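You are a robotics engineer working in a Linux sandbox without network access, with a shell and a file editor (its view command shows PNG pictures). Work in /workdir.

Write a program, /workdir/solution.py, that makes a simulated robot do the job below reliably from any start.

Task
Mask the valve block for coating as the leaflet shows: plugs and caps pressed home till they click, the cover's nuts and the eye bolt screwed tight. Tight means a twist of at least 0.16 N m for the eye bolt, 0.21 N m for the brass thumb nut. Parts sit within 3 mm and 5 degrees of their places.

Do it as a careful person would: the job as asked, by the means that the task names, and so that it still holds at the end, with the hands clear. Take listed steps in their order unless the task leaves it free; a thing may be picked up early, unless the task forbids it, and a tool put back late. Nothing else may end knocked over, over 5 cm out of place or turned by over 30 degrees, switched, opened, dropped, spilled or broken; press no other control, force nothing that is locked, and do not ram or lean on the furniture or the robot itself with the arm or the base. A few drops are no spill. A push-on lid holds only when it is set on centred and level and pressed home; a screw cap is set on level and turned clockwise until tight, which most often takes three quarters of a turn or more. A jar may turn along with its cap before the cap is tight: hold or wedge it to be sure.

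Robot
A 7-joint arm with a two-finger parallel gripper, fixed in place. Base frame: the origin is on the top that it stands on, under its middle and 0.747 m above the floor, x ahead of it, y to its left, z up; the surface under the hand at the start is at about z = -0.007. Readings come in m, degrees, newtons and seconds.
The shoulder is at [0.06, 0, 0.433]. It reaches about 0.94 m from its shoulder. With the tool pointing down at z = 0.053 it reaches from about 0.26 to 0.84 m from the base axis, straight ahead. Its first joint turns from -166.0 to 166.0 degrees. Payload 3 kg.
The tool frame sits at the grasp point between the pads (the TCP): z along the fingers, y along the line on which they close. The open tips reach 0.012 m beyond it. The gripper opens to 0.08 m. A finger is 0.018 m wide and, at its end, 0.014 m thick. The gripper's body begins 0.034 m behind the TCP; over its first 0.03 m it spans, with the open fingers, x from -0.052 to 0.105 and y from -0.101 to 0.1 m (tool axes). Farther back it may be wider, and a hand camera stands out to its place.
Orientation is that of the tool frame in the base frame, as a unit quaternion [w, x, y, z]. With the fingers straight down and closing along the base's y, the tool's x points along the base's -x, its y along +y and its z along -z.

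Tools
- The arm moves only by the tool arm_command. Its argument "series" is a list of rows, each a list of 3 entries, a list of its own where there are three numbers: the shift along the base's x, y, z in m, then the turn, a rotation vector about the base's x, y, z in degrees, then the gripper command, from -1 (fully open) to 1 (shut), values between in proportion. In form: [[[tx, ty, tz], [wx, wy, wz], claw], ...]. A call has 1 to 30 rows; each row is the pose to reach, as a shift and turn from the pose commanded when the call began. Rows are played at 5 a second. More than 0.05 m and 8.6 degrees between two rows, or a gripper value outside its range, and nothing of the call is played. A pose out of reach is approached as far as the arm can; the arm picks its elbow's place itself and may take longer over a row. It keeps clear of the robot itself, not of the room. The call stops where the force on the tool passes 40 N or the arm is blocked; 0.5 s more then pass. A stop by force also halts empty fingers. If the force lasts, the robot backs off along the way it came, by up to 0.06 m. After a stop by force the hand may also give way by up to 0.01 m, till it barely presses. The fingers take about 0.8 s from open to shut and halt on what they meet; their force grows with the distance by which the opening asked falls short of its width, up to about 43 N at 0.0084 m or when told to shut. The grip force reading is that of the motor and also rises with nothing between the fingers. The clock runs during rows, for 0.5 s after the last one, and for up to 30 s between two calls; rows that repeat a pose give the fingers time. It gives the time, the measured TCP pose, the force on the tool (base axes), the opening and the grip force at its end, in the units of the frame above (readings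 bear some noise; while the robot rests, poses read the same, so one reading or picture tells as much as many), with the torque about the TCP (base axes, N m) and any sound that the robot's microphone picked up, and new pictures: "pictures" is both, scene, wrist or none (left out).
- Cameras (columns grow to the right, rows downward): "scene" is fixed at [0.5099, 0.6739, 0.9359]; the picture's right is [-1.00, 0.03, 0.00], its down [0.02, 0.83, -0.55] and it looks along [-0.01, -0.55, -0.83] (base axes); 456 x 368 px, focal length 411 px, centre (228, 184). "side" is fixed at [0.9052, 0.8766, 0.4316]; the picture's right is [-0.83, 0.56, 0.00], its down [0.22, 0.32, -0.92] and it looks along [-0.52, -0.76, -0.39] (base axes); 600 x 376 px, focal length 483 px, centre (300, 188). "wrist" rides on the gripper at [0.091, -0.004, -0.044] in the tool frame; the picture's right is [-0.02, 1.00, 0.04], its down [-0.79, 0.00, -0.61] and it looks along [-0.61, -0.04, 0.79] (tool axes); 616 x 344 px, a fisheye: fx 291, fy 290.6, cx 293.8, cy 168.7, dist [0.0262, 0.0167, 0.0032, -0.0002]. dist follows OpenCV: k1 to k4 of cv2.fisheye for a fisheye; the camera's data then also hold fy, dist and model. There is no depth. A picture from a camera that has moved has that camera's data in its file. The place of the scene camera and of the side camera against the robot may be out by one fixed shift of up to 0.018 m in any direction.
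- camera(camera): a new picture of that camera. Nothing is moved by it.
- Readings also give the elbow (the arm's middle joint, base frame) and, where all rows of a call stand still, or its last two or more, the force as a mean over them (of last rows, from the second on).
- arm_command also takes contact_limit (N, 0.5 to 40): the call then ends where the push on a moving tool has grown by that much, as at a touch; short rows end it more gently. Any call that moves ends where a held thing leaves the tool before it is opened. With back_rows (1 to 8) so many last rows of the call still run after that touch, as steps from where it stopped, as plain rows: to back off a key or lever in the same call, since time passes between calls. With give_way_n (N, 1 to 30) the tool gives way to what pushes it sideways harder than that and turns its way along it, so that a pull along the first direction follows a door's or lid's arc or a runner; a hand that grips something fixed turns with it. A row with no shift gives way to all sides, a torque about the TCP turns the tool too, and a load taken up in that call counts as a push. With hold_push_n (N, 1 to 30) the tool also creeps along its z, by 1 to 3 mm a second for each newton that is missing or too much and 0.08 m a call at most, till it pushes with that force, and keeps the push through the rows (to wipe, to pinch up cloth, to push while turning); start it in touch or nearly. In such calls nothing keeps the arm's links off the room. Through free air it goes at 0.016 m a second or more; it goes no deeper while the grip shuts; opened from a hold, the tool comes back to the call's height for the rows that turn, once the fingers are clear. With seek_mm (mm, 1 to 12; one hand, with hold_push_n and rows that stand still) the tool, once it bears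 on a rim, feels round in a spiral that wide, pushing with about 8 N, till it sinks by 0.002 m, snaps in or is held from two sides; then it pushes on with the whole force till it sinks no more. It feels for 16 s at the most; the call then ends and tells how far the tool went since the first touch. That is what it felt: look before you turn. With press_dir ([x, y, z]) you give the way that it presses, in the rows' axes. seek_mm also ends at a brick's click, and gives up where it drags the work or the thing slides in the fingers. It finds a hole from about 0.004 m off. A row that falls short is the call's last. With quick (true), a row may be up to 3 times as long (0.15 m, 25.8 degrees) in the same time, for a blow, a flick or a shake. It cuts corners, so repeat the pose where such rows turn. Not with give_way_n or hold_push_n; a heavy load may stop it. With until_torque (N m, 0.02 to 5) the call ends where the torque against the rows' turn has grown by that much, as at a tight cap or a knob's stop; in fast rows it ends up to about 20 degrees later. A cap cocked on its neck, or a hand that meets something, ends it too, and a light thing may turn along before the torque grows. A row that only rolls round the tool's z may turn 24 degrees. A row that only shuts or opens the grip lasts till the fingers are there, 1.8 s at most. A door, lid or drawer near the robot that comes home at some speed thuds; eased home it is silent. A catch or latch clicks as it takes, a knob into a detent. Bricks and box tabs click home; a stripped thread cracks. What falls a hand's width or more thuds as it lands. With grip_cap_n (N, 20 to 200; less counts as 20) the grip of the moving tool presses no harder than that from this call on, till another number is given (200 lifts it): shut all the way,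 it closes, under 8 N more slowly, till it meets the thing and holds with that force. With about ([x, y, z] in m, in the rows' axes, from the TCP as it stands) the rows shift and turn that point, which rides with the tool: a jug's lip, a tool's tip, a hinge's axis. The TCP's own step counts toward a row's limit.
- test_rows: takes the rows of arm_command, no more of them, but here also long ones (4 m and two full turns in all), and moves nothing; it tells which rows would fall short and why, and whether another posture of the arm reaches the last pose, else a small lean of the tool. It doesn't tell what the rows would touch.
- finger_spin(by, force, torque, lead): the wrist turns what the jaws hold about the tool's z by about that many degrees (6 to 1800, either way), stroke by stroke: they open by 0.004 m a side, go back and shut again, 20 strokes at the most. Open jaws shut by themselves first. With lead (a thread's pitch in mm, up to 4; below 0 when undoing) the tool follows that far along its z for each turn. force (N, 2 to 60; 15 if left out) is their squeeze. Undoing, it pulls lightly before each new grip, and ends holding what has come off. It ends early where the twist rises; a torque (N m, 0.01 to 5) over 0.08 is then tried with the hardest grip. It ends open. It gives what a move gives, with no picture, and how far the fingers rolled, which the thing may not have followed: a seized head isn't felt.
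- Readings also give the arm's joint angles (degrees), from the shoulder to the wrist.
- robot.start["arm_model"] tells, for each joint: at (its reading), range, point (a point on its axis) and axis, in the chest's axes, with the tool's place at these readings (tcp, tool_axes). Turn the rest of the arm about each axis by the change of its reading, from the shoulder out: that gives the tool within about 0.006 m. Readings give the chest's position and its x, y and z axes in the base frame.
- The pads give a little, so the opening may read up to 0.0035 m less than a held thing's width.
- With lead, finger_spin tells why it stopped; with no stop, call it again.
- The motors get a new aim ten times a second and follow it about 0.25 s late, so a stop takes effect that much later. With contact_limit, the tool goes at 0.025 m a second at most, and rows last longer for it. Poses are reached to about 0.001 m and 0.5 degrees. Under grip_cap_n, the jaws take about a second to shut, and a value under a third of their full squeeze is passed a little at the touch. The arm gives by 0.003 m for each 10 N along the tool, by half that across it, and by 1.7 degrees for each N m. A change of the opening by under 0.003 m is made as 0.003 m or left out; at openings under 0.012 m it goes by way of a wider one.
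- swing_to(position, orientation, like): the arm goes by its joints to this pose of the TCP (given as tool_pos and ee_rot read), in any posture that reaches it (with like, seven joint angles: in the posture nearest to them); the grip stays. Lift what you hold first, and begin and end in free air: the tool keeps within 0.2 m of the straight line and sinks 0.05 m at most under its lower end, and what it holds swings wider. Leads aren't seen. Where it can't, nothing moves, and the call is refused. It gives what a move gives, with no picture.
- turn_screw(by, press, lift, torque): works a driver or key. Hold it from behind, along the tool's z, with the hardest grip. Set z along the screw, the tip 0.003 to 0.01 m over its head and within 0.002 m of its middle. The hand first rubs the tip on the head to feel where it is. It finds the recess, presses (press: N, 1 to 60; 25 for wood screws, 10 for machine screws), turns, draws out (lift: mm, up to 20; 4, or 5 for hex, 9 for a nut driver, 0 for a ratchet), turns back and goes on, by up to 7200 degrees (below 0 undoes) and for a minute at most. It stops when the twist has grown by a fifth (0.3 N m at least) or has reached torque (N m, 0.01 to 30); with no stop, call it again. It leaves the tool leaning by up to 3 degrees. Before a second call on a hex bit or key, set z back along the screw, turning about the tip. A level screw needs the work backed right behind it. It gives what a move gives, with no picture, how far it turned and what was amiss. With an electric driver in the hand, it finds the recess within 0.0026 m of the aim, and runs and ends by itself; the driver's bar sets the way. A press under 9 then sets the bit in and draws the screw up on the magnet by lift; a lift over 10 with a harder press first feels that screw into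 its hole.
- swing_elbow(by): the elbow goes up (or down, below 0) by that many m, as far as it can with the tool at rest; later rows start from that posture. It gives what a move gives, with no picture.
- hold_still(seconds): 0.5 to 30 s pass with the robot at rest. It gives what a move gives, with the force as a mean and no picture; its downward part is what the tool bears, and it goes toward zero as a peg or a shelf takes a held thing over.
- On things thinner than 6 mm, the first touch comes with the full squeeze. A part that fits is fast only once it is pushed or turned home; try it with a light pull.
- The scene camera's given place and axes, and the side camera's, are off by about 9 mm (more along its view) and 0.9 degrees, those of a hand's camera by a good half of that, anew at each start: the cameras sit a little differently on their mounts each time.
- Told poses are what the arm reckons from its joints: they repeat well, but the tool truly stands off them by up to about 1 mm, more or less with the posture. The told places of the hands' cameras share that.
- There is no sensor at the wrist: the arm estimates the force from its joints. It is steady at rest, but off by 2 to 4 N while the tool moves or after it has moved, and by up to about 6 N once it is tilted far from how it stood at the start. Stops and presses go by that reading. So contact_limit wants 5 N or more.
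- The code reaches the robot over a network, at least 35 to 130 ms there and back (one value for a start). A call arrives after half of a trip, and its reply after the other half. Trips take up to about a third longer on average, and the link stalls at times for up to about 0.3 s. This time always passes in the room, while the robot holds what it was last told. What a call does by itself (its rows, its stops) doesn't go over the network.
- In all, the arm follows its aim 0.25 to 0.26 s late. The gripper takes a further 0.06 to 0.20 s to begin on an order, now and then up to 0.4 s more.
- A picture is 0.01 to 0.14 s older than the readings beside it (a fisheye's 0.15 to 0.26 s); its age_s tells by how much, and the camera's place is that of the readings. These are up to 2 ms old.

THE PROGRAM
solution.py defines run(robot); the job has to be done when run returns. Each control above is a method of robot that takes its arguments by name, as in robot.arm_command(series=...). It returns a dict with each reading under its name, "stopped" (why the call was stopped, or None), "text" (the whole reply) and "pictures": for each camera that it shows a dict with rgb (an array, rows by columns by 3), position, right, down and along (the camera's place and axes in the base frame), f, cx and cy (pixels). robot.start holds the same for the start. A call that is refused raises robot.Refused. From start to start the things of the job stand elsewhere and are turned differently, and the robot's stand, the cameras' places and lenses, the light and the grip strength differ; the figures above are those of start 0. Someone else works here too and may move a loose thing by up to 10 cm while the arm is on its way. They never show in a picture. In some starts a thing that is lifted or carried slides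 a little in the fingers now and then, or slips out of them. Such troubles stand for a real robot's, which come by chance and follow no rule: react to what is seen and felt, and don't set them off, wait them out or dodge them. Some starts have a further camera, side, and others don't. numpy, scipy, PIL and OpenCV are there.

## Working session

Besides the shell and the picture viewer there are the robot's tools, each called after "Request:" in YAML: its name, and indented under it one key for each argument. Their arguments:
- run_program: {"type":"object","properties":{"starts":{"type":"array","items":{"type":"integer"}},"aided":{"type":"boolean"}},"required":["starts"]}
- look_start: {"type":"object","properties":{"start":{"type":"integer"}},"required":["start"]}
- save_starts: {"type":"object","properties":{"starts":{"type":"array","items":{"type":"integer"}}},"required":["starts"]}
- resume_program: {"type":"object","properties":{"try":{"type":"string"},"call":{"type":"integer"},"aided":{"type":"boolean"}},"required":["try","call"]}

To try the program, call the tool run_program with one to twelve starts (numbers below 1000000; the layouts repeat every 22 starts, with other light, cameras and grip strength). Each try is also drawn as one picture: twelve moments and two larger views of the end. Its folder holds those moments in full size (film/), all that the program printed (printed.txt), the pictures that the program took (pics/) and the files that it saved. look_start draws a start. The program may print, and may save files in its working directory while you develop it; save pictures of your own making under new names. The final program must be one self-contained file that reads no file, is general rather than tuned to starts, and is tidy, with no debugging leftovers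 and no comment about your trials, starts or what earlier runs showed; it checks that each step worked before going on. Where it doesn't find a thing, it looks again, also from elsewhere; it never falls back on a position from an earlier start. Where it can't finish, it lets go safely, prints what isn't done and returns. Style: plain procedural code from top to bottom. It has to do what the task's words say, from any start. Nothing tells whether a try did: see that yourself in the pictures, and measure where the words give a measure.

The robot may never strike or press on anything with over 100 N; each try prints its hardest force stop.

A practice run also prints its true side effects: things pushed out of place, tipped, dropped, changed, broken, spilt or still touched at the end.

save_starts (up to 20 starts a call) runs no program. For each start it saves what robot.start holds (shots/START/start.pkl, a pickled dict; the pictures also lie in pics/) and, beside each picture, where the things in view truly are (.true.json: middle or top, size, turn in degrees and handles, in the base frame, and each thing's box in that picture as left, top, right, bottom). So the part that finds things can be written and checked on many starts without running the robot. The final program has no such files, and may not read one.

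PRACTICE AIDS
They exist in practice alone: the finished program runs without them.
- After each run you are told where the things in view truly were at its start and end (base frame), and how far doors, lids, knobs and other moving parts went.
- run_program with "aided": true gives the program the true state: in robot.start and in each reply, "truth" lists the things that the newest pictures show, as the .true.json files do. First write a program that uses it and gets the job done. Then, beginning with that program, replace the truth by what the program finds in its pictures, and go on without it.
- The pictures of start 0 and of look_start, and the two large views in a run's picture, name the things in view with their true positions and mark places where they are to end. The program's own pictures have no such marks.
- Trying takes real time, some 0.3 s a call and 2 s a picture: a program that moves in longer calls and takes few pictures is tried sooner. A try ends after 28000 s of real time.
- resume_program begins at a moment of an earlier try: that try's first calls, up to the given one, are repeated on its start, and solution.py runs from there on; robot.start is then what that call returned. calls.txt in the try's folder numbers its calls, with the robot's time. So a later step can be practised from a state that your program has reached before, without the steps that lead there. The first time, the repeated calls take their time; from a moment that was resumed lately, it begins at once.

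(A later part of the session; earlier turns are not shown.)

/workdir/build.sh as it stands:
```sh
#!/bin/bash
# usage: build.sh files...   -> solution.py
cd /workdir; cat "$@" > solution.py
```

Request:
run_program:
  starts: [236,237,238,240,242,243,246,250,251,252,256,257]

```text
start 236: the program ran to its end; ended at 1905 s after 1187 calls; force stops 1, the hardest at 40 N; side effects: none; picture: runs/063_start236/film.png
truly, at the start (base frame, m): flange cover middle [0.465, 0.032, 0.004], turned 141.0 degrees; red masking plug middle [0.359, 0.184, 0.01], turned -84.0 degrees; red masking plug middle [0.455, 0.588, 0.01], turned 7.0 degrees; blue masking plug middle [0.557, 0.561, 0.006], turned -125.0 degrees; blue masking plug middle [0.397, 0.206, 0.006], turned -8.0 degrees; blue masking plug middle [0.338, 0.244, 0.006], turned 80.0 degrees; green masking plug middle [0.222, 0.423, 0.005], turned -143.0 degrees; green masking plug middle [0.378, 0.543, 0.005], turned 150.0 degrees; yellow stud cap middle [0.226, 0.049, 0.005], turned -90.0 degrees; yellow stud cap middle [0.576, 0.247, 0.005], turned 15.0 degrees; yellow stud cap middle [0.447, 0.237, 0.005], turned -162.0 degrees; yellow stud cap middle [0.568, 0.357, 0.005], turned 165.0 degrees; brass thumb nut middle [0.333, 0.007, 0.006], turned -94.0 degrees; brass thumb nut middle [0.519, 0.184, 0.006], turned 110.0 degrees; eye bolt middle [0.469, 0.339, 0.005], turned 12.0 degrees; plug holder middle [0.458, 0.452, 0.044], turned 16.0 degrees
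truly, at the end (base frame, m): flange cover middle [0.198, 0.193, 0.048], turned 48.0 degrees; red masking plug middle [0.34, 0.353, 0.042], turned -101.0 degrees; red masking plug middle [0.295, 0.302, 0.042], turned 10.0 degrees; blue masking plug middle [0.347, 0.301, 0.042], turned -73.0 degrees; blue masking plug middle [0.273, 0.277, 0.042], turned -54.0 degrees; blue masking plug middle [0.266, 0.329, 0.042], turned -128.0 degrees; green masking plug middle [0.318, 0.327, 0.042], turned 164.0 degrees; green masking plug middle [0.325, 0.276, 0.042], turned -76.0 degrees; yellow stud cap middle [0.304, 0.249, 0.05], turned -52.0 degrees; yellow stud cap middle [0.309, 0.38, 0.05], turned -61.0 degrees; yellow stud cap middle [0.242, 0.305, 0.051], turned -54.0 degrees; yellow stud cap middle [0.371, 0.325, 0.05], turned -51.0 degrees; brass thumb nut middle [0.17, 0.217, 0.063], turned -79.0 degrees; brass thumb nut middle [0.224, 0.169, 0.064], turned 82.0 degrees; eye bolt middle [0.24, 0.247, 0.051], turned -149.0 degrees; valve block middle [0.263, 0.267, 0.032], turned 48.0 degrees

start 237: the program ran to its end; ended at 1723 s after 1052 calls; force stops 0; side effects: none; picture: runs/063_start237/film.png
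truly, at the start (base frame, m): flange cover middle [0.225, 0.298, 0.007], turned 125.0 degrees; red masking plug middle [0.794, 0.148, 0.013], turned 92.0 degrees; red masking plug middle [0.497, 0.093, 0.013], turned -135.0 degrees; blue masking plug middle [0.751, 0.092, 0.009], turned -68.0 degrees; blue masking plug middle [0.601, 0.032, 0.009], turned -79.0 degrees; blue masking plug middle [0.436, 0.131, 0.009], turned 74.0 degrees; green masking plug middle [0.592, 0.346, 0.008], turned 38.0 degrees; green masking plug middle [0.823, 0.337, 0.008], turned 49.0 degrees; yellow stud cap middle [0.367, 0.015, 0.008], turned 164.0 degrees; yellow stud cap middle [0.349, 0.098, 0.008], turned 89.0 degrees; yellow stud cap middle [0.636, 0.136, 0.008], turned -152.0 degrees; yellow stud cap middle [0.582, 0.144, 0.008], turned 51.0 degrees; brass thumb nut middle [0.267, 0.227, 0.009], turned 100.0 degrees; brass thumb nut middle [0.587, 0.097, 0.009], turned 141.0 degrees; eye bolt middle [0.84, 0.065, 0.008], turned -149.0 degrees; leaflet middle [0.35, 0.501, 0.132], turned 6.0 degrees
truly, at the end (base frame, m): flange cover middle [0.342, 0.221, 0.052], turned 6.0 degrees; red masking plug middle [0.491, 0.238, 0.046], turned -161.0 degrees; red masking plug middle [0.56, 0.246, 0.046], turned -25.0 degrees; blue masking plug middle [0.487, 0.278, 0.046], turned 49.0 degrees; blue masking plug middle [0.53, 0.201, 0.046], turned -94.0 degrees; blue masking plug middle [0.457, 0.234, 0.046], turned -35.0 degrees; green masking plug middle [0.526, 0.242, 0.046], turned -48.0 degrees; green masking plug middle [0.496, 0.197, 0.046], turned 11.0 degrees; yellow stud cap middle [0.555, 0.288, 0.054], turned -155.0 degrees; yellow stud cap middle [0.452, 0.276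, 0.054], turned 175.0 degrees; yellow stud cap middle [0.565, 0.203, 0.055], turned -94.0 degrees; yellow stud cap middle [0.462, 0.191, 0.055], turned -25.0 degrees; brass thumb nut middle [0.337, 0.256, 0.068], turned -124.0 degrees; brass thumb nut middle [0.346, 0.184, 0.068], turned 30.0 degrees; eye bolt middle [0.412, 0.232, 0.055], turned 149.0 degrees; valve block middle [0.443, 0.232, 0.036], turned 7.0 degrees
Trying again, since the hand could not rise: stopped in row 4: the held thing left the tool; the commanded pose is now the measured one.

start 238: the program ran to its end; ended at 1670 s after 1040 calls; force stops 6, the hardest at 40 N; side effects: none; picture: runs/063_start238/film.png
truly, at the start (base frame, m): flange cover middle [0.053, 0.48, 0.0], turned 88.0 degrees; red masking plug middle [0.614, 0.356, 0.006], turned -160.0 degrees; red masking plug middle [0.645, 0.146, 0.006], turned -133.0 degrees; blue masking plug middle [0.791, 0.093, 0.003], turned -90.0 degrees; blue masking plug middle [0.586, 0.099, 0.003], turned -71.0 degrees; blue masking plug middle [0.798, 0.144, 0.003], turned 62.0 degrees; green masking plug middle [0.846, 0.256, 0.001], turned 56.0 degrees; green masking plug middle [0.661, 0.062, 0.001], turned -143.0 degrees; yellow stud cap middle [0.146, 0.423, 0.002], turned 35.0 degrees; yellow stud cap middle [0.698, 0.139, 0.002], turned 146.0 degrees; yellow stud cap middle [0.313, 0.013, 0.002], turned -55.0 degrees; yellow stud cap middle [0.459, 0.08, 0.002], turned 47.0 degrees; brass thumb nut middle [0.687, 0.321, 0.002], turned -126.0 degrees; brass thumb nut middle [0.35, 0.076, 0.002], turned -44.0 degrees; eye bolt middle [0.519, 0.148, 0.001], turned 43.0 degrees
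truly, at the end (base frame, m): flange cover middle [0.299, 0.226, 0.042], turned 33.0 degrees; red masking plug middle [0.416, 0.302, 0.037], turned 40.0 degrees; red masking plug middle [0.47, 0.336, 0.037], turned -16.0 degrees; blue masking plug middle [0.463, 0.287, 0.037], turned 6.0 degrees; blue masking plug middle [0.389, 0.284, 0.037], turned 164.0 degrees; blue masking plug middle [0.395, 0.333, 0.037], turned 29.0 degrees; green masking plug middle [0.443, 0.319, 0.037], turned 36.0 degrees; green masking plug middle [0.436, 0.27, 0.037], turned 14.0 degrees; yellow stud cap middle [0.491, 0.303, 0.044], turned -75.0 degrees; yellow stud cap middle [0.448, 0.37, 0.044], turned -91.0 degrees; yellow stud cap middle [0.411, 0.251, 0.044], turned -47.0 degrees; yellow stud cap middle [0.368, 0.317, 0.044], turned -28.0 degrees; brass thumb nut middle [0.281, 0.254, 0.057], turned -81.0 degrees; brass thumb nut middle [0.318, 0.198, 0.057], turned -25.0 degrees; eye bolt middle [0.352, 0.265, 0.045], turned -32.0 degrees; valve block middle [0.378, 0.277, 0.027], turned 33.0 degrees

start 240: the program ran to its end; ended at 1872 s after 1158 calls; force stops 1, the hardest at 40 N; side effects: none; picture: runs/063_start240/film.png
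truly, at the start (base frame, m): flange cover middle [0.486, 0.608, 0.001], turned -77.0 degrees; red masking plug middle [0.226, 0.235, 0.007], turned 74.0 degrees; red masking plug middle [0.286, 0.244, 0.007], turned 37.0 degrees; blue masking plug middle [0.56, 0.467, 0.004], turned 32.0 degrees; blue masking plug middle [0.313, 0.485, 0.004], turned 52.0 degrees; blue masking plug middle [0.015, 0.438, 0.004], turned -128.0 degrees; green masking plug middle [0.373, 0.521, 0.002], turned -159.0 degrees; green masking plug middle [0.463, 0.497, 0.002], turned -14.0 degrees; yellow stud cap middle [0.237, 0.539, 0.002], turned -53.0 degrees; yellow stud cap middle [0.703, 0.508, 0.002], turned 175.0 degrees; yellow stud cap middle [0.545, 0.562, 0.002], turned -122.0 degrees; yellow stud cap middle [0.194, 0.167, 0.002], turned 82.0 degrees; brass thumb nut middle [0.057, 0.404, 0.003], turned -14.0 degrees; brass thumb nut middle [0.05, 0.271, 0.003], turned -178.0 degrees; eye bolt middle [0.293, 0.414, 0.002], turned -168.0 degrees; plug holder middle [0.179, 0.38, 0.039], turned -123.0 degrees
truly, at the end (base frame, m): flange cover middle [0.554, 0.279, 0.043], turned 162.0 degrees; red masking plug middle [0.362, 0.34, 0.037], turned 46.0 degrees; red masking plug middle [0.423, 0.321, 0.037], turned -89.0 degrees; blue masking plug middle [0.411, 0.286, 0.037], turned 59.0 degrees; blue masking plug middle [0.453, 0.311, 0.037], turned 38.0 degrees; blue masking plug middle [0.404, 0.366, 0.037], turned 70.0 degrees; green masking plug middle [0.434, 0.356, 0.037], turned -66.0 degrees; green masking plug middle [0.392, 0.331, 0.037], turned 158.0 degrees; yellow stud cap middle [0.465, 0.349, 0.045], turned 95.0 degrees; yellow stud cap middle [0.441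, 0.274, 0.045], turned 68.0 degrees; yellow stud cap middle [0.374, 0.378, 0.045], turned -125.0 degrees; yellow stud cap middle [0.35, 0.303, 0.045], turned 117.0 degrees; brass thumb nut middle [0.564, 0.311, 0.057], turned -141.0 degrees; brass thumb nut middle [0.543, 0.247, 0.057], turned 18.0 degrees; eye bolt middle [0.49, 0.295, 0.045], turned -8.0 degrees; valve block middle [0.465, 0.307, 0.028], turned 162.0 degrees
Trying again, since the cap does not go onto its stud.

start 242: the program ran to its end; ended at 1948 s after 1182 calls; force stops 0; side effects: none; picture: runs/063_start242/film.png
truly, at the start (base frame, m): flange cover middle [0.372, 0.278, -0.001], turned -148.0 degrees; red masking plug middle [0.263, 0.058, 0.006], turned -105.0 degrees; red masking plug middle [0.301, 0.184, 0.006], turned -90.0 degrees; blue masking plug middle [0.396, -0.001, 0.002], turned -71.0 degrees; blue masking plug middle [0.535, -0.034, 0.002], turned 147.0 degrees; blue masking plug middle [0.257, -0.032, 0.002], turned 137.0 degrees; green masking plug middle [0.401, -0.2, 0.001], turned -160.0 degrees; green masking plug middle [0.237, -0.189, 0.0], turned -33.0 degrees; yellow stud cap middle [0.352, -0.276, 0.001], turned -134.0 degrees; yellow stud cap middle [0.814, 0.333, 0.001], turned 55.0 degrees; yellow stud cap middle [0.497, 0.243, 0.001], turned 54.0 degrees; yellow stud cap middle [0.478, 0.362, 0.001], turned 35.0 degrees; brass thumb nut middle [0.381, 0.076, 0.002], turned 30.0 degrees; brass thumb nut middle [0.197, -0.25, 0.002], turned 51.0 degrees; eye bolt middle [0.473, -0.091, 0.001], turned 8.0 degrees; leaflet middle [0.751, -0.063, 0.119], turned -136.0 degrees
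truly, at the end (base frame, m): flange cover middle [0.598, 0.23, 0.043], turned -120.0 degrees; red masking plug middle [0.495, 0.05, 0.037], turned -4.0 degrees; red masking plug middle [0.527, 0.107, 0.037], turned -11.0 degrees; blue masking plug middle [0.477, 0.098, 0.037], turned 138.0 degrees; blue masking plug middle [0.544, 0.135, 0.037], turned -18.0 degrees; blue masking plug middle [0.561, 0.088, 0.037], turned -93.0 degrees; green masking plug middle [0.511, 0.078, 0.037], turned -102.0 degrees; green masking plug middle [0.494, 0.126, 0.037], turned -109.0 degrees; yellow stud cap middle [0.46, 0.07, 0.044], turned -79.0 degrees; yellow stud cap middle [0.53, 0.03, 0.044], turned 127.0 degrees; yellow stud cap middle [0.579, 0.115, 0.044], turned -115.0 degrees; yellow stud cap middle [0.508, 0.155, 0.044], turned 41.0 degrees; brass thumb nut middle [0.628, 0.213, 0.058], turned 132.0 degrees; brass thumb nut middle [0.568, 0.248, 0.058], turned -53.0 degrees; eye bolt middle [0.568, 0.17, 0.045], turned 175.0 degrees; valve block middle [0.55, 0.147, 0.027], turned -120.0 degrees
Trying again, since the green no longer lies as it did.

start 243: the program ran to its end; ended at 1990 s after 1143 calls; force stops 1, the hardest at 54 N; side effects: none; picture: runs/063_start243/film.png
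truly, at the start (base frame, m): flange cover middle [0.098, 0.496, 0.006], turned 69.0 degrees; red masking plug middle [0.751, 0.274, 0.012], turned -57.0 degrees; red masking plug middle [0.482, 0.154, 0.012], turned 90.0 degrees; blue masking plug middle [0.787, 0.069, 0.008], turned 148.0 degrees; blue masking plug middle [0.604, 0.096, 0.009], turned 27.0 degrees; blue masking plug middle [0.547, 0.062, 0.008], turned -37.0 degrees; green masking plug middle [0.749, 0.067, 0.007], turned -20.0 degrees; green masking plug middle [0.528, 0.13, 0.007], turned -70.0 degrees; yellow stud cap middle [0.32, 0.029, 0.007], turned -126.0 degrees; yellow stud cap middle [0.724, 0.107, 0.007], turned 46.0 degrees; yellow stud cap middle [0.471, 0.058, 0.007], turned 127.0 degrees; yellow stud cap middle [0.065, 0.264, 0.007], turned -101.0 degrees; brass thumb nut middle [0.296, 0.185, 0.008], turned 160.0 degrees; brass thumb nut middle [-0.007, 0.277, 0.008], turned -9.0 degrees; eye bolt middle [0.693, 0.321, 0.007], turned -177.0 degrees; valve block middle [0.329, 0.31, 0.035], turned 5.0 degrees
truly, at the end (base frame, m): flange cover middle [0.226, 0.301, 0.052], turned 5.0 degrees; red masking plug middle [0.377, 0.315, 0.045], turned -6.0 degrees; red masking plug middle [0.447, 0.321, 0.045], turned -16.0 degrees; blue masking plug middle [0.416, 0.277, 0.045], turned 1.0 degrees; blue masking plug middle [0.343, 0.311, 0.045], turned 137.0 degrees; blue masking plug middle [0.373, 0.355, 0.045], turned -148.0 degrees; green masking plug middle [0.381, 0.274, 0.045], turned 3.0 degrees; green masking plug middle [0.412, 0.318, 0.045], turned 9.0 degrees; yellow stud cap middle [0.339, 0.354, 0.054], turned -137.0 degrees; yellow stud cap middle [0.451, 0.278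, 0.054], turned -3.0 degrees; yellow stud cap middle [0.347, 0.268, 0.054], turned 47.0 degrees; yellow stud cap middle [0.443, 0.364, 0.055], turned 32.0 degrees; brass thumb nut middle [0.23, 0.264, 0.067], turned -88.0 degrees; brass thumb nut middle [0.223, 0.337, 0.067], turned 113.0 degrees; eye bolt middle [0.297, 0.311, 0.054], turned 61.0 degrees; valve block middle [0.328, 0.31, 0.035], turned 5.0 degrees
Trying again, since a swing ended short: the held thing left the tool; the commanded pose is now the measured one.
Trying again, since the hand could not rise: stopped in row 4: the held thing left the tool; the commanded pose is now the measured one.

start 246: the program ran to its end; ended at 2035 s after 1205 calls; force stops 4, the hardest at 66 N; side effects: none; picture: runs/063_start246/film.png
truly, at the start (base frame, m): flange cover middle [0.151, 0.466, 0.002], turned -60.0 degrees; red masking plug middle [0.652, -0.117, 0.008], turned -24.0 degrees; red masking plug middle [0.494, -0.146, 0.008], turned 116.0 degrees; blue masking plug middle [0.36, -0.079, 0.005], turned -43.0 degrees; blue masking plug middle [0.703, 0.034, 0.005], turned 93.0 degrees; blue masking plug middle [0.578, -0.072, 0.005], turned -93.0 degrees; green masking plug middle [0.596, 0.122, 0.003], turned 16.0 degrees; green masking plug middle [0.23, 0.144, 0.003], turned -128.0 degrees; yellow stud cap middle [0.232, 0.068, 0.003], turned 152.0 degrees; yellow stud cap middle [0.715, -0.127, 0.003], turned 2.0 degrees; yellow stud cap middle [0.291, 0.051, 0.003], turned -61.0 degrees; yellow stud cap middle [0.155, 0.222, 0.003], turned 37.0 degrees; brass thumb nut middle [0.071, 0.324, 0.004], turned 79.0 degrees; brass thumb nut middle [0.594, -0.13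, 0.004], turned -92.0 degrees; eye bolt middle [0.385, -0.003, 0.003], turned -163.0 degrees; plug holder middle [0.53, 0.04, 0.006], turned 136.0 degrees
truly, at the end (base frame, m): flange cover middle [0.271, 0.303, 0.045], turned -50.0 degrees; red masking plug middle [0.401, 0.145, 0.039], turned -29.0 degrees; red masking plug middle [0.36, 0.195, 0.039], turned -2.0 degrees; blue masking plug middle [0.34, 0.219, 0.039], turned 64.0 degrees; blue masking plug middle [0.389, 0.219, 0.039], turned -157.0 degrees; blue masking plug middle [0.352, 0.146, 0.039], turned 51.0 degrees; green masking plug middle [0.381, 0.17, 0.039], turned 43.0 degrees; green masking plug middle [0.331, 0.17, 0.039], turned -54.0 degrees; yellow stud cap middle [0.37, 0.245, 0.046], turned 81.0 degrees; yellow stud cap middle [0.432, 0.17, 0.046], turned 16.0 degrees; yellow stud cap middle [0.309, 0.194, 0.046], turned -67.0 degrees; yellow stud cap middle [0.371, 0.12, 0.046], turned 162.0 degrees; brass thumb nut middle [0.244, 0.281, 0.059], turned -148.0 degrees; brass thumb nut middle [0.297, 0.324, 0.059], turned -12.0 degrees; eye bolt middle [0.316, 0.254, 0.047], turned -158.0 degrees; valve block middle [0.331, 0.23, 0.029], turned -50.0 degrees
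Trying again, since the blue is not seen to stand in its place.
Trying again, since the nut is not between the fingers.

start 250: the program ran to its end; ended at 3197 s after 2161 calls; force stops 191, the hardest at 101 N; side effects: none; picture: runs/063_start250/film.png
truly, at the start (base frame, m): flange cover middle [0.03, 0.369, -0.002], turned -22.0 degrees; red masking plug middle [0.644, 0.083, 0.004], turned -4.0 degrees; red masking plug middle [0.58, -0.013, 0.004], turned 91.0 degrees; blue masking plug middle [0.735, 0.094, 0.0], turned -77.0 degrees; blue masking plug middle [0.795, 0.098, 0.0], turned -79.0 degrees; blue masking plug middle [0.776, 0.195, 0.0], turned 136.0 degrees; green masking plug middle [0.49, 0.082, -0.001], turned -58.0 degrees; green masking plug middle [0.356, 0.374, -0.001], turned -34.0 degrees; yellow stud cap middle [0.267, 0.133, -0.001], turned -128.0 degrees; yellow stud cap middle [0.421, 0.043, -0.001], turned 69.0 degrees; yellow stud cap middle [0.159, 0.201, -0.001], turned 153.0 degrees; yellow stud cap middle [0.263, 0.022, -0.001], turned 165.0 degrees; brass thumb nut middle [0.389, 0.014, 0.0], turned 143.0 degrees; brass thumb nut middle [0.421, 0.156, 0.0], turned -178.0 degrees; eye bolt middle [0.778, 0.039, -0.001], turned -64.0 degrees; plug holder middle [0.646, 0.169, 0.002], turned -15.0 degrees
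truly, at the end (base frame, m): flange cover middle [0.096, 0.323, 0.039], turned -18.0 degrees; red masking plug middle [0.286, 0.263, 0.034], turned 84.0 degrees; red masking plug middle [0.226, 0.281, 0.034], turned -55.0 degrees; blue masking plug middle [0.196, 0.291, 0.034], turned 76.0 degrees; blue masking plug middle [0.238, 0.317, 0.034], turned 2.0 degrees; blue masking plug middle [0.245, 0.237, 0.034], turned 84.0 degrees; green masking plug middle [0.215, 0.246, 0.034], turned -6.0 degrees; green masking plug middle [0.256, 0.272, 0.034], turned 62.0 degrees; yellow stud cap middle [0.208, 0.328, 0.041], turned -153.0 degrees; yellow stud cap middle [0.185, 0.254, 0.041], turned -20.0 degrees; yellow stud cap middle [0.275, 0.225, 0.042], turned -30.0 degrees; yellow stud cap middle [0.298, 0.3, 0.041], turned 124.0 degrees; brass thumb nut middle [0.106, 0.354, 0.054], turned -10.0 degrees; brass thumb nut middle [0.086, 0.291, 0.054], turned -106.0 degrees; eye bolt middle [0.778, 0.039, -0.001], turned -64.0 degrees; valve block middle [0.184, 0.295, 0.024], turned -17.0 degrees
Trying again, since the fingers get no hold to turn the nut.
Trying again, since the fingers get no hold to turn the nut.
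Trying again, since the fingers get no hold to turn the nut.
Trying again, since the fingers get no hold to turn the nut.
Trying again, since the fingers get no hold to turn the nut.
Trying again, since the nut is not seen to stand in its place.
Trying again, since the fingers get no hold to turn the nut.
Trying again, since the fingers get no hold to turn the nut.
Trying again, since the fingers get no hold to turn the nut.
Trying again, since the fingers get no hold to turn the nut.
Trying again, since the fingers get no hold to turn the nut.
Trying again, since the nut binds before it is down.
Trying again, since the fingers get no hold to turn the nut.
Trying again, since the fingers get no hold to turn the nut.
Trying again, since the nut is not between the fingers.
Stopped, since no try with a nut has worked. Not fitted: nut, eye bolt.

start 251: the program ran to its end; ended at 1800 s after 1112 calls; force stops 1, the hardest at 40 N; side effects: none; picture: runs/063_start251/film.png
truly, at the start (base frame, m): flange cover middle [0.031, 0.327, 0.003], turned -58.0 degrees; red masking plug middle [0.351, 0.025, 0.009], turned 173.0 degrees; red masking plug middle [0.829, 0.062, 0.009], turned -55.0 degrees; blue masking plug middle [0.731, -0.007, 0.006], turned -92.0 degrees; blue masking plug middle [0.643, 0.242, 0.006], turned -43.0 degrees; blue masking plug middle [0.54, 0.022, 0.006], turned 58.0 degrees; green masking plug middle [0.641, -0.022, 0.004], turned -152.0 degrees; green masking plug middle [0.478, 0.091, 0.004], turned 141.0 degrees; yellow stud cap middle [0.27, 0.087, 0.004], turned -136.0 degrees; yellow stud cap middle [0.199, 0.199, 0.004], turned 88.0 degrees; yellow stud cap middle [0.553, -0.082, 0.004], turned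 -48.0 degrees; yellow stud cap middle [0.198, 0.299, 0.004], turned 22.0 degrees; brass thumb nut middle [0.85, 0.218, 0.005], turned -16.0 degrees; brass thumb nut middle [0.788, 0.027, 0.005], turned 41.0 degrees; eye bolt middle [0.609, 0.103, 0.004], turned -143.0 degrees; valve block middle [0.368, 0.246, 0.03], turned -3.0 degrees
truly, at the end (base frame, m): flange cover middle [0.274, 0.246, 0.045], turned -2.0 degrees; red masking plug middle [0.477, 0.24, 0.039], turned -60.0 degrees; red masking plug middle [0.413, 0.242, 0.039], turned 6.0 degrees; blue masking plug middle [0.444, 0.204, 0.039], turned -28.0 degrees; blue masking plug middle [0.381, 0.243, 0.039], turned -95.0 degrees; blue masking plug middle [0.414, 0.28, 0.039], turned -103.0 degrees; green masking plug middle [0.445, 0.241, 0.039], turned -20.0 degrees; green masking plug middle [0.412, 0.205, 0.039], turned -13.0 degrees; yellow stud cap middle [0.382, 0.283, 0.047], turned -173.0 degrees; yellow stud cap middle [0.38, 0.204, 0.047], turned -17.0 degrees; yellow stud cap middle [0.476, 0.201, 0.047], turned 48.0 degrees; yellow stud cap middle [0.478, 0.28, 0.047], turned 45.0 degrees; brass thumb nut middle [0.275, 0.28, 0.06], turned 35.0 degrees; brass thumb nut middle [0.273, 0.213, 0.06], turned 4.0 degrees; eye bolt middle [0.34, 0.248, 0.048], turned 135.0 degrees; valve block middle [0.368, 0.244, 0.03], turned -2.0 degrees
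Trying again, since the hand could not rise: stopped in row 3: the held thing left the tool; the commanded pose is now the measured one.

start 252: the program ran to its end; ended at 2057 s after 1271 calls; force stops 0; side effects: none; picture: runs/063_start252/film.png
truly, at the start (base frame, m): flange cover middle [0.269, 0.604, 0.0], turned 22.0 degrees; red masking plug middle [0.32, -0.104, 0.006], turned 14.0 degrees; red masking plug middle [0.171, 0.131, 0.006], turned 147.0 degrees; blue masking plug middle [0.42, -0.032, 0.003], turned 96.0 degrees; blue masking plug middle [0.232, 0.314, 0.003], turned 73.0 degrees; blue masking plug middle [0.236, -0.104, 0.003], turned 29.0 degrees; green masking plug middle [0.188, 0.329, 0.001], turned -129.0 degrees; green masking plug middle [0.223, -0.032, 0.001], turned 27.0 degrees; yellow stud cap middle [0.252, 0.171, 0.001], turned -164.0 degrees; yellow stud cap middle [0.249, 0.414, 0.001], turned 166.0 degrees; yellow stud cap middle [0.484, 0.54, 0.001], turned 175.0 degrees; yellow stud cap middle [0.176, 0.198, 0.001], turned 82.0 degrees; brass thumb nut middle [0.561, 0.591, 0.002], turned -155.0 degrees; brass thumb nut middle [0.163, -0.036, 0.002], turned -92.0 degrees; eye bolt middle [0.448, 0.057, 0.001], turned 166.0 degrees; valve block middle [0.412, 0.349, 0.027], turned -104.0 degrees
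truly, at the end (base frame, m): flange cover middle [0.432, 0.44, 0.042], turned 77.0 degrees; red masking plug middle [0.386, 0.243, 0.036], turned -25.0 degrees; red masking plug middle [0.4, 0.305, 0.036], turned 53.0 degrees; blue masking plug middle [0.437, 0.296, 0.036], turned -70.0 degrees; blue masking plug middle [0.408, 0.336, 0.036], turned 155.0 degrees; blue masking plug middle [0.357, 0.282, 0.036], turned 126.0 degrees; green masking plug middle [0.393, 0.274, 0.036], turned -112.0 degrees; green masking plug middle [0.364, 0.313, 0.036], turned 117.0 degrees; yellow stud cap middle [0.369, 0.345, 0.044], turned -131.0 degrees; yellow stud cap middle [0.446, 0.327, 0.044], turned 146.0 degrees; yellow stud cap middle [0.424, 0.234, 0.044], turned 169.0 degrees; yellow stud cap middle [0.347, 0.252, 0.044], turned 74.0 degrees; brass thumb nut middle [0.399, 0.448, 0.057], turned -139.0 degrees; brass thumb nut middle [0.465, 0.432, 0.057], turned 87.0 degrees; eye bolt middle [0.421, 0.375, 0.044], turned 156.0 degrees; valve block middle [0.411, 0.349, 0.027], turned -103.0 degrees
Trying again, since a swing ended short: the held thing left the tool; the commanded pose is now the measured one.
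Trying again, since a move ended short: stopped in row 9: the force on the tool changed by as much as was asked; the commanded pose now lies on the row's line, as far along as the tool got.
Trying again, since a move ended short: stopped in row 9: the force on the tool changed by as much as was asked; the commanded pose now lies on the row's line, as far along as the tool got.
Trying again, since a move ended short: stopped in row 9: the force on the tool changed by as much as was asked; the commanded pose now lies on the row's line, as far along as the tool got.
Trying again, since a move ended short: the hand is held back.
Trying again, since a move ended short: stopped in row 8: the force on the tool changed by as much as was asked; the commanded pose now lies on the row's line, as far along as the tool got.
Trying again, since a swing ended short: the held thing left the tool; the commanded pose is now the measured one.

start 256: the program ran to its end; ended at 1852 s after 1096 calls; force stops 0; side effects: none; picture: runs/063_start256/film.png
truly, at the start (base frame, m): flange cover middle [0.343, -0.11, 0.006], turned 65.0 degrees; red masking plug middle [0.814, -0.065, 0.012], turned 58.0 degrees; red masking plug middle [0.766, -0.044, 0.012], turned 96.0 degrees; blue masking plug middle [0.354, 0.142, 0.008], turned -20.0 degrees; blue masking plug middle [0.805, 0.216, 0.008], turned 112.0 degrees; blue masking plug middle [0.889, 0.109, 0.008], turned 119.0 degrees; green masking plug middle [0.62, 0.086, 0.007], turned -42.0 degrees; green masking plug middle [0.481, 0.112, 0.007], turned -50.0 degrees; yellow stud cap middle [0.3, 0.175, 0.007], turned 171.0 degrees; yellow stud cap middle [0.429, 0.127, 0.007], turned 165.0 degrees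; yellow stud cap middle [0.523, 0.012, 0.007], turned 127.0 degrees; yellow stud cap middle [0.884, 0.047, 0.007], turned -5.0 degrees; brass thumb nut middle [0.572, 0.013, 0.008], turned 161.0 degrees; brass thumb nut middle [0.387, 0.383, 0.008], turned -91.0 degrees; eye bolt middle [0.721, 0.257, 0.007], turned -99.0 degrees; leaflet middle [0.496, 0.488, 0.131], turned -15.0 degrees
truly, at the end (base frame, m): flange cover middle [0.391, 0.245, 0.052], turned 168.0 degrees; red masking plug middle [0.541, 0.211, 0.046], turned 40.0 degrees; red masking plug middle [0.611, 0.196, 0.046], turned 33.0 degrees; blue masking plug middle [0.507, 0.219, 0.046], turned 89.0 degrees; blue masking plug middle [0.567, 0.163, 0.046], turned -107.0 degrees; blue masking plug middle [0.55, 0.252, 0.046], turned 15.0 degrees; green masking plug middle [0.576, 0.203, 0.046], turned -112.0 degrees; green masking plug middle [0.533, 0.17, 0.046], turned -133.0 degrees; yellow stud cap middle [0.62, 0.239, 0.054], turned -135.0 degrees; yellow stud cap middle [0.516, 0.261, 0.054], turned -55.0 degrees; yellow stud cap middle [0.498, 0.176, 0.054], turned -45.0 degrees; yellow stud cap middle [0.601, 0.153, 0.054], turned 164.0 degrees; brass thumb nut middle [0.383, 0.207, 0.068], turned 118.0 degrees; brass thumb nut middle [0.399, 0.281, 0.068], turned -113.0 degrees; eye bolt middle [0.463, 0.233, 0.055], turned 175.0 degrees; valve block middle [0.493, 0.222, 0.036], turned -12.0 degrees
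Trying again, since a swing ended short: the held thing left the tool; the commanded pose is now the measured one.
Trying again, since a swing ended short: the held thing left the tool; the commanded pose is now the measured one.

start 257: the program ran to its end; ended at 1972 s after 1183 calls; force stops 0; side effects: none; picture: runs/063_start257/film.png
truly, at the start (base frame, m): flange cover middle [0.282, -0.144, -0.003], turned 56.0 degrees; red masking plug middle [0.587, -0.293, 0.004], turned 20.0 degrees; red masking plug middle [0.771, -0.294, 0.004], turned 158.0 degrees; blue masking plug middle [0.517, -0.206, 0.0], turned 156.0 degrees; blue masking plug middle [0.663, -0.079, 0.0], turned -4.0 degrees; blue masking plug middle [0.522, -0.335, 0.0], turned -120.0 degrees; green masking plug middle [0.38, -0.229, -0.001], turned -80.0 degrees; green masking plug middle [0.588, -0.376, -0.001], turned -69.0 degrees; yellow stud cap middle [0.717, -0.37, -0.001], turned -163.0 degrees; yellow stud cap middle [0.741, -0.057, -0.001], turned -19.0 degrees; yellow stud cap middle [0.418, -0.173, -0.001], turned 170.0 degrees; yellow stud cap middle [0.83, -0.091, -0.001], turned 15.0 degrees; brass thumb nut middle [0.3, 0.105, 0.0], turned -138.0 degrees; brass thumb nut middle [0.249, 0.142, 0.0], turned 92.0 degrees; eye bolt middle [0.657, -0.384, -0.001], turned 108.0 degrees; valve block middle [0.463, -0.081, 0.026], turned -14.0 degrees
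truly, at the end (base frame, m): flange cover middle [0.365, -0.056, 0.042], turned 166.0 degrees; red masking plug middle [0.573, -0.108, 0.036], turned -6.0 degrees; red masking plug middle [0.508, -0.092, 0.036], turned -123.0 degrees; blue masking plug middle [0.518, -0.053, 0.036], turned 163.0 degrees; blue masking plug middle [0.531, -0.138, 0.036], turned -91.0 degrees; blue masking plug middle [0.475, -0.084, 0.036], turned -110.0 degrees; green masking plug middle [0.499, -0.13, 0.036], turned -85.0 degrees; green masking plug middle [0.541, -0.1, 0.036], turned -18.0 degrees; yellow stud cap middle [0.563, -0.148, 0.044], turned -39.0 degrees; yellow stud cap middle [0.466, -0.124, 0.045], turned -64.0 degrees; yellow stud cap middle [0.485, -0.043, 0.044], turned -10.0 degrees; yellow stud cap middle [0.583, -0.067, 0.044], turned -55.0 degrees; brass thumb nut middle [0.357, -0.091, 0.057], turned 164.0 degrees; brass thumb nut middle [0.374, -0.022, 0.057], turned 29.0 degrees; eye bolt middle [0.434, -0.069, 0.045], turned -84.0 degrees; valve block middle [0.462, -0.08, 0.026], turned -14.0 degrees
Trying again, since the blue is not seen to stand in its place.
Trying again, since the cap no longer lies as it did.
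```

```bash
cd /workdir; d=runs/063_start250; awk '{k=substr($4,1,3); if (k==last) n++; else { if (last!="") printf "%s:%s%s ", first, last, (n>1? "x" n:""); first=$1; n=1; last=k } } END {print first, last, n}' <(awk '$1>690 && $4!="hold_still"' $d/calls.txt) | cut -c1-4500
```

```text
691:armx2 693:swi 695:cam 696:swi 698:cam 699:swix3 703:cam 704:arm 705:swix2 708:cam 709:armx3 712:swix2 714:armx4 718:swi 719:arm 721:cam 722:armx55 777:fin 778:armx6 784:fin 785:armx6 791:fin 792:armx5 797:fin 798:armx5 803:fin 804:armx6 810:fin 811:armx6 817:fin 818:armx5 823:fin 824:armx6 830:fin 831:armx3 834:swi 836:cam 837:swi 839:cam 840:swi 842:cam 843:swi 845:cam 846:swix2 849:cam 850:swix2 853:cam 854:swix2 857:cam 858:swix2 861:cam 862:swix2 865:cam 866:arm 867:swi 869:cam 870:armx3 873:swix2 875:armx4 879:swi 880:arm 882:cam 883:armx45 928:fin 929:armx6 935:fin 936:armx6 942:fin 943:armx6 949:swi 951:cam 952:swi 954:cam 955:swi 957:cam 958:swi 960:cam 961:swi 963:cam 964:swi 966:cam 967:swi 969:cam 970:swi 972:cam 973:swi 975:cam 976:swi 978:cam 979:swi 981:cam 982:swix2 985:cam 986:swi 987:arm 989:cam 990:armx13 1003:fin 1004:armx5 1009:fin 1010:armx5 1015:fin 1016:armx5 1021:fin 1022:armx6 1028:fin 1029:armx3 1032:swi 1034:cam 1035:swi 1037:cam 1038:swi 1040:cam 1041:swi 1043:cam 1044:swix2 1047:cam 1048:swix2 1051:cam 1052:swix2 1055:cam 1056:swix2 1059:cam 1060:swi 1062:cam 1063:swi 1065:cam 1066:swi 1068:cam 1069:swi 1071:cam 1072:swi 1074:cam 1075:swi 1077:cam 1078:swi 1080:cam 1081:swix2 1084:cam 1085:swix2 1088:cam 1089:swi 1091:cam 1092:swi 1094:cam 1095:swi 1097:cam 1098:swix2 1101:cam 1102:swi 1103:arm 1105:cam 1106:armx9 1115:fin 1116:armx5 1121:fin 1122:armx5 1127:fin 1128:armx5 1133:fin 1134:armx6 1140:fin 1141:armx5 1146:fin 1147:armx3 1150:swix2 1153:cam 1154:swi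 1156:cam 1157:swi 1159:cam 1160:swix2 1163:cam 1164:swix2 1167:cam 1168:swix2 1171:cam 1172:swix2 1175:cam 1176:swi 1178:cam 1179:swi 1181:cam 1182:swix2 1185:cam 1186:swi 1188:cam 1189:swi 1191:cam 1192:swi 1194:cam 1195:swi 1197:cam 1198:swi 1200:cam 1201:swi 1203:cam 1204:swi 1206:cam 1207:swi 1209:cam 1210:swi 1212:cam 1213:swi 1215:cam 1216:swi 1218:cam 1219:swix2 1222:cam 1223:swi 1224:arm 1226:cam 1227:armx10 1237:fin 1238:armx5 1243:fin 1244:armx5 1249:fin 1250:armx4 1254:swi 1256:cam 1257:swi 1259:cam 1260:swi 1262:cam 1263:swi 1265:cam 1266:swix2 1269:cam 1270:swi 1271:armx10 1281:fin 1282:armx5 1287:fin 1288:armx6 1294:fin 1295:armx5 1300:fin 1301:armx3 1304:swi 1306:cam 1307:swi 1309:cam 1310:swi 1312:cam 1313:swix2 1316:cam 1317:swix2 1320:cam 1321:swix2 1324:cam 1325:swix2 1328:cam 1329:swi 1331:cam 1332:swi 1334:cam 1335:swi 1337:cam 1338:swi 1340:cam 1341:swi 1343:cam 1344:swi 1346:cam 1347:swi 1349:cam 1350:swi 1352:cam 1353:swi 1355:cam 1356:swi 1358:cam 1359:swi 1361:cam 1362:swix2 1365:cam 1366:swi 1367:arm 1369:cam 1370:arm 1371:swi 1373:cam 1374:swi 1376:cam 1377:swi 1379:cam 1380:swix2 1383:cam 1384:swi 1385:arm 1387:cam 1388:armx14 1402:fin 1403:armx5 1408:fin 1409:armx5 1414:fin 1415:armx3 1418:swi 1420:cam 1421:swi 1423:cam 1424:swi 1426:cam 1427:swi 1429:cam 1430:swix3 1434:cam 1435:swi 1436:armx10 1446:fin 1447:armx5 1452:fin 1453:armx3 1456:swix3 1460:cam 1461:swi 1463:cam 1464:swix2 1467:cam 1468:swix2 1471:cam 1472:swix2 1475:cam 1476:swix2 1479:cam 1480:swix2 1483:cam 1484:swix2 1487:cam 1488:swi 1490:cam 1491:swix2 1494:cam 1495:swi 1497:cam 1498:swi 1500:cam 1501:swi 1503:cam 1504:swi 1506:cam 1507:swi 1509:cam 1510:swi 1512:cam 1513:swix2 1516:cam 1517:swi 1519:cam 1520:swi 1522:cam 1523:swix2 1526:cam 1527:swix2 1530:cam 1531:swi 1532:arm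 1534:cam 1535:armx9 1544:fin 1545:armx5 1550:fin 1551:armx5 1556:fin 1557:armx3 1560:swi 1562:cam 1563:swi 1565:cam 1566:swi 1568:cam 1569:swi 1571:cam 1572:swix2 1575:cam 1576:swix2 1579:cam 1580:swix2 1583:cam 1584:swix2 1587:cam 1588:swi 1590:cam 1591:swi 1593:cam 1594:swi 1596:cam 1597:swi 1599:cam 1600:swi 1602:cam 1603:swi 1605:cam 1606:swi 1608:cam 1609:swi 1611:cam 1612:swi 1614:cam 1615:swi 1617:cam 1618:swix2 1621:cam 1622:swi 1624:cam 1625:swi 1627:cam 1628:swi 1630:cam 1631:swix2 1634:cam 1635:swix2 1638:cam 1639:swi 1641:cam 1642:swi 1644:cam 1645:swi 1647:cam 1648:swi 1650:cam 1651:swi 1653:cam 1654:swi 1656:cam 1657:swix2 1660:cam 1661:swi 1662:arm 1664:cam 1665:armx9 1674:fin 1675:armx5 1680:fin 1681:armx6 1687:fin 1688:armx5 1693:fin 1694:armx5 1699:fin 1700:armx3 1703:swi 1705:cam 1706:swi 1708:cam 1709:swi 1711:cam 1712:swi 1714:cam 1715:swix2 1718:cam 1719:swix2 1722:cam 1723:swix2 1726:cam 1727:swix2 1730:cam 1731:swi 1733:cam 1734:swi 1736:cam 1737:swi 1739:cam 1740:swi 1742:cam 1743:swi 1745:cam 1746:swi 1748:cam 1749:swi 1751:cam 1752:swi 1754:cam 1755:swix2 1758:cam 1759:swi 1761:cam 1762:swix2 1765:cam 1766:swi 1768:cam 1769:swi 1771
```

View /workdir/runs/063_start250/film.png

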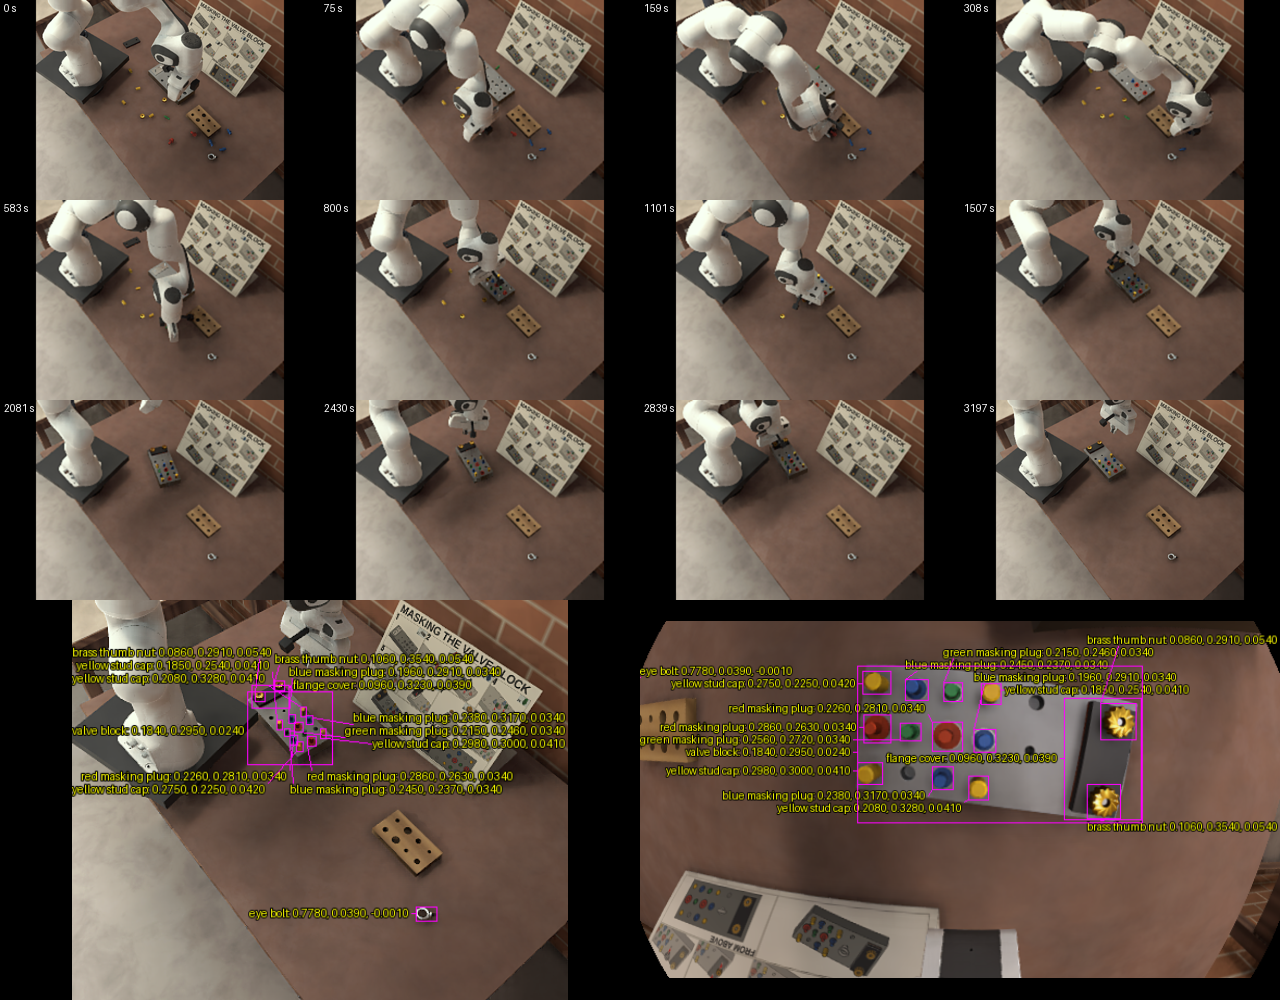

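```bash
cd /workdir && ./build.sh src/*.py dev_tail.py
```

```text
(no output)
```

Request:
run_program:
  starts: [250,246]
  aided: true

```text
start 250: the program ran to its end; ended at 1890 s after 1170 calls; force stops 1, the hardest at 40 N; side effects: none; picture: runs/064_start250/film.png
truly, at the start (base frame, m): flange cover middle [0.03, 0.369, -0.002], turned -22.0 degrees; red masking plug middle [0.644, 0.083, 0.004], turned -4.0 degrees; red masking plug middle [0.58, -0.013, 0.004], turned 91.0 degrees; blue masking plug middle [0.735, 0.094, 0.0], turned -77.0 degrees; blue masking plug middle [0.795, 0.098, 0.0], turned -79.0 degrees; blue masking plug middle [0.776, 0.195, 0.0], turned 136.0 degrees; green masking plug middle [0.49, 0.082, -0.001], turned -58.0 degrees; green masking plug middle [0.356, 0.374, -0.001], turned -34.0 degrees; yellow stud cap middle [0.267, 0.133, -0.001], turned -128.0 degrees; yellow stud cap middle [0.421, 0.043, -0.001], turned 69.0 degrees; yellow stud cap middle [0.159, 0.201, -0.001], turned 153.0 degrees; yellow stud cap middle [0.263, 0.022, -0.001], turned 165.0 degrees; brass thumb nut middle [0.389, 0.014, 0.0], turned 143.0 degrees; brass thumb nut middle [0.421, 0.156, 0.0], turned -178.0 degrees; eye bolt middle [0.778, 0.039, -0.001], turned -64.0 degrees; plug holder middle [0.646, 0.169, 0.002], turned -15.0 degrees
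truly, at the end (base frame, m): flange cover middle [0.295, 0.287, 0.039], turned -14.0 degrees; red masking plug middle [0.488, 0.236, 0.034], turned 86.0 degrees; red masking plug middle [0.427, 0.252, 0.034], turned 132.0 degrees; blue masking plug middle [0.397, 0.26, 0.034], turned 87.0 degrees; blue masking plug middle [0.437, 0.287, 0.034], turned 4.0 degrees; blue masking plug middle [0.449, 0.208, 0.034], turned -93.0 degrees; green masking plug middle [0.458, 0.244, 0.034], turned 87.0 degrees; green masking plug middle [0.418, 0.216, 0.034], turned 64.0 degrees; yellow stud cap middle [0.407, 0.297, 0.041], turned -162.0 degrees; yellow stud cap middle [0.479, 0.198, 0.041], turned -48.0 degrees; yellow stud cap middle [0.498, 0.273, 0.041], turned 28.0 degrees; yellow stud cap middle [0.387, 0.222, 0.041], turned 103.0 degrees; brass thumb nut middle [0.303, 0.318, 0.054], turned -25.0 degrees; brass thumb nut middle [0.286, 0.254, 0.054], turned -36.0 degrees; eye bolt middle [0.358, 0.273, 0.042], turned -137.0 degrees; valve block middle [0.384, 0.263, 0.024], turned -15.0 degrees
Trying again, since a swing ended short: the held thing left the tool; the commanded pose is now the measured one.
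Trying again, since the cap is not to be seen between the fingers.
Trying again, since a swing ended short: the held thing left the tool; the commanded pose is now the measured one.
Trying again, since the eye bolt no longer lies as it did.

start 246: the program ran to its end; ended at 2058 s after 1241 calls; force stops 3, the hardest at 59 N; side effects: none; picture: runs/064_start246/film.png
truly, at the start (base frame, m): flange cover middle [0.151, 0.466, 0.002], turned -60.0 degrees; red masking plug middle [0.652, -0.117, 0.008], turned -24.0 degrees; red masking plug middle [0.494, -0.146, 0.008], turned 116.0 degrees; blue masking plug middle [0.36, -0.079, 0.005], turned -43.0 degrees; blue masking plug middle [0.703, 0.034, 0.005], turned 93.0 degrees; blue masking plug middle [0.578, -0.072, 0.005], turned -93.0 degrees; green masking plug middle [0.596, 0.122, 0.003], turned 16.0 degrees; green masking plug middle [0.23, 0.144, 0.003], turned -128.0 degrees; yellow stud cap middle [0.232, 0.068, 0.003], turned 152.0 degrees; yellow stud cap middle [0.715, -0.127, 0.003], turned 2.0 degrees; yellow stud cap middle [0.291, 0.051, 0.003], turned -61.0 degrees; yellow stud cap middle [0.155, 0.222, 0.003], turned 37.0 degrees; brass thumb nut middle [0.071, 0.324, 0.004], turned 79.0 degrees; brass thumb nut middle [0.594, -0.13, 0.004], turned -92.0 degrees; eye bolt middle [0.385, -0.003, 0.003], turned -163.0 degrees; plug holder middle [0.53, 0.04, 0.006], turned 136.0 degrees
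truly, at the end (base frame, m): flange cover middle [0.275, 0.306, 0.045], turned -52.0 degrees; red masking plug middle [0.401, 0.145, 0.039], turned 19.0 degrees; red masking plug middle [0.361, 0.196, 0.039], turned -26.0 degrees; blue masking plug middle [0.342, 0.221, 0.039], turned 64.0 degrees; blue masking plug middle [0.391, 0.219, 0.039], turned -11.0 degrees; blue masking plug middle [0.351, 0.147, 0.039], turned 50.0 degrees; green masking plug middle [0.381, 0.171, 0.039], turned 42.0 degrees; green masking plug middle [0.332, 0.173, 0.039], turned -59.0 degrees; yellow stud cap middle [0.373, 0.246, 0.046], turned 141.0 degrees; yellow stud cap middle [0.37, 0.121, 0.046], turned -132.0 degrees; yellow stud cap middle [0.31, 0.197, 0.046], turned -82.0 degrees; yellow stud cap middle [0.433, 0.17, 0.046], turned -152.0 degrees; brass thumb nut middle [0.248, 0.285, 0.059], turned 56.0 degrees; brass thumb nut middle [0.302, 0.327, 0.059], turned -23.0 degrees; eye bolt middle [0.319, 0.256, 0.047], turned -160.0 degrees; valve block middle [0.333, 0.232, 0.029], turned -52.0 degrees
Trying again, since a swing ended short: the held thing left the tool; the commanded pose is now the measured one.
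Trying again, since the eye bolt no longer lies as it did.
```

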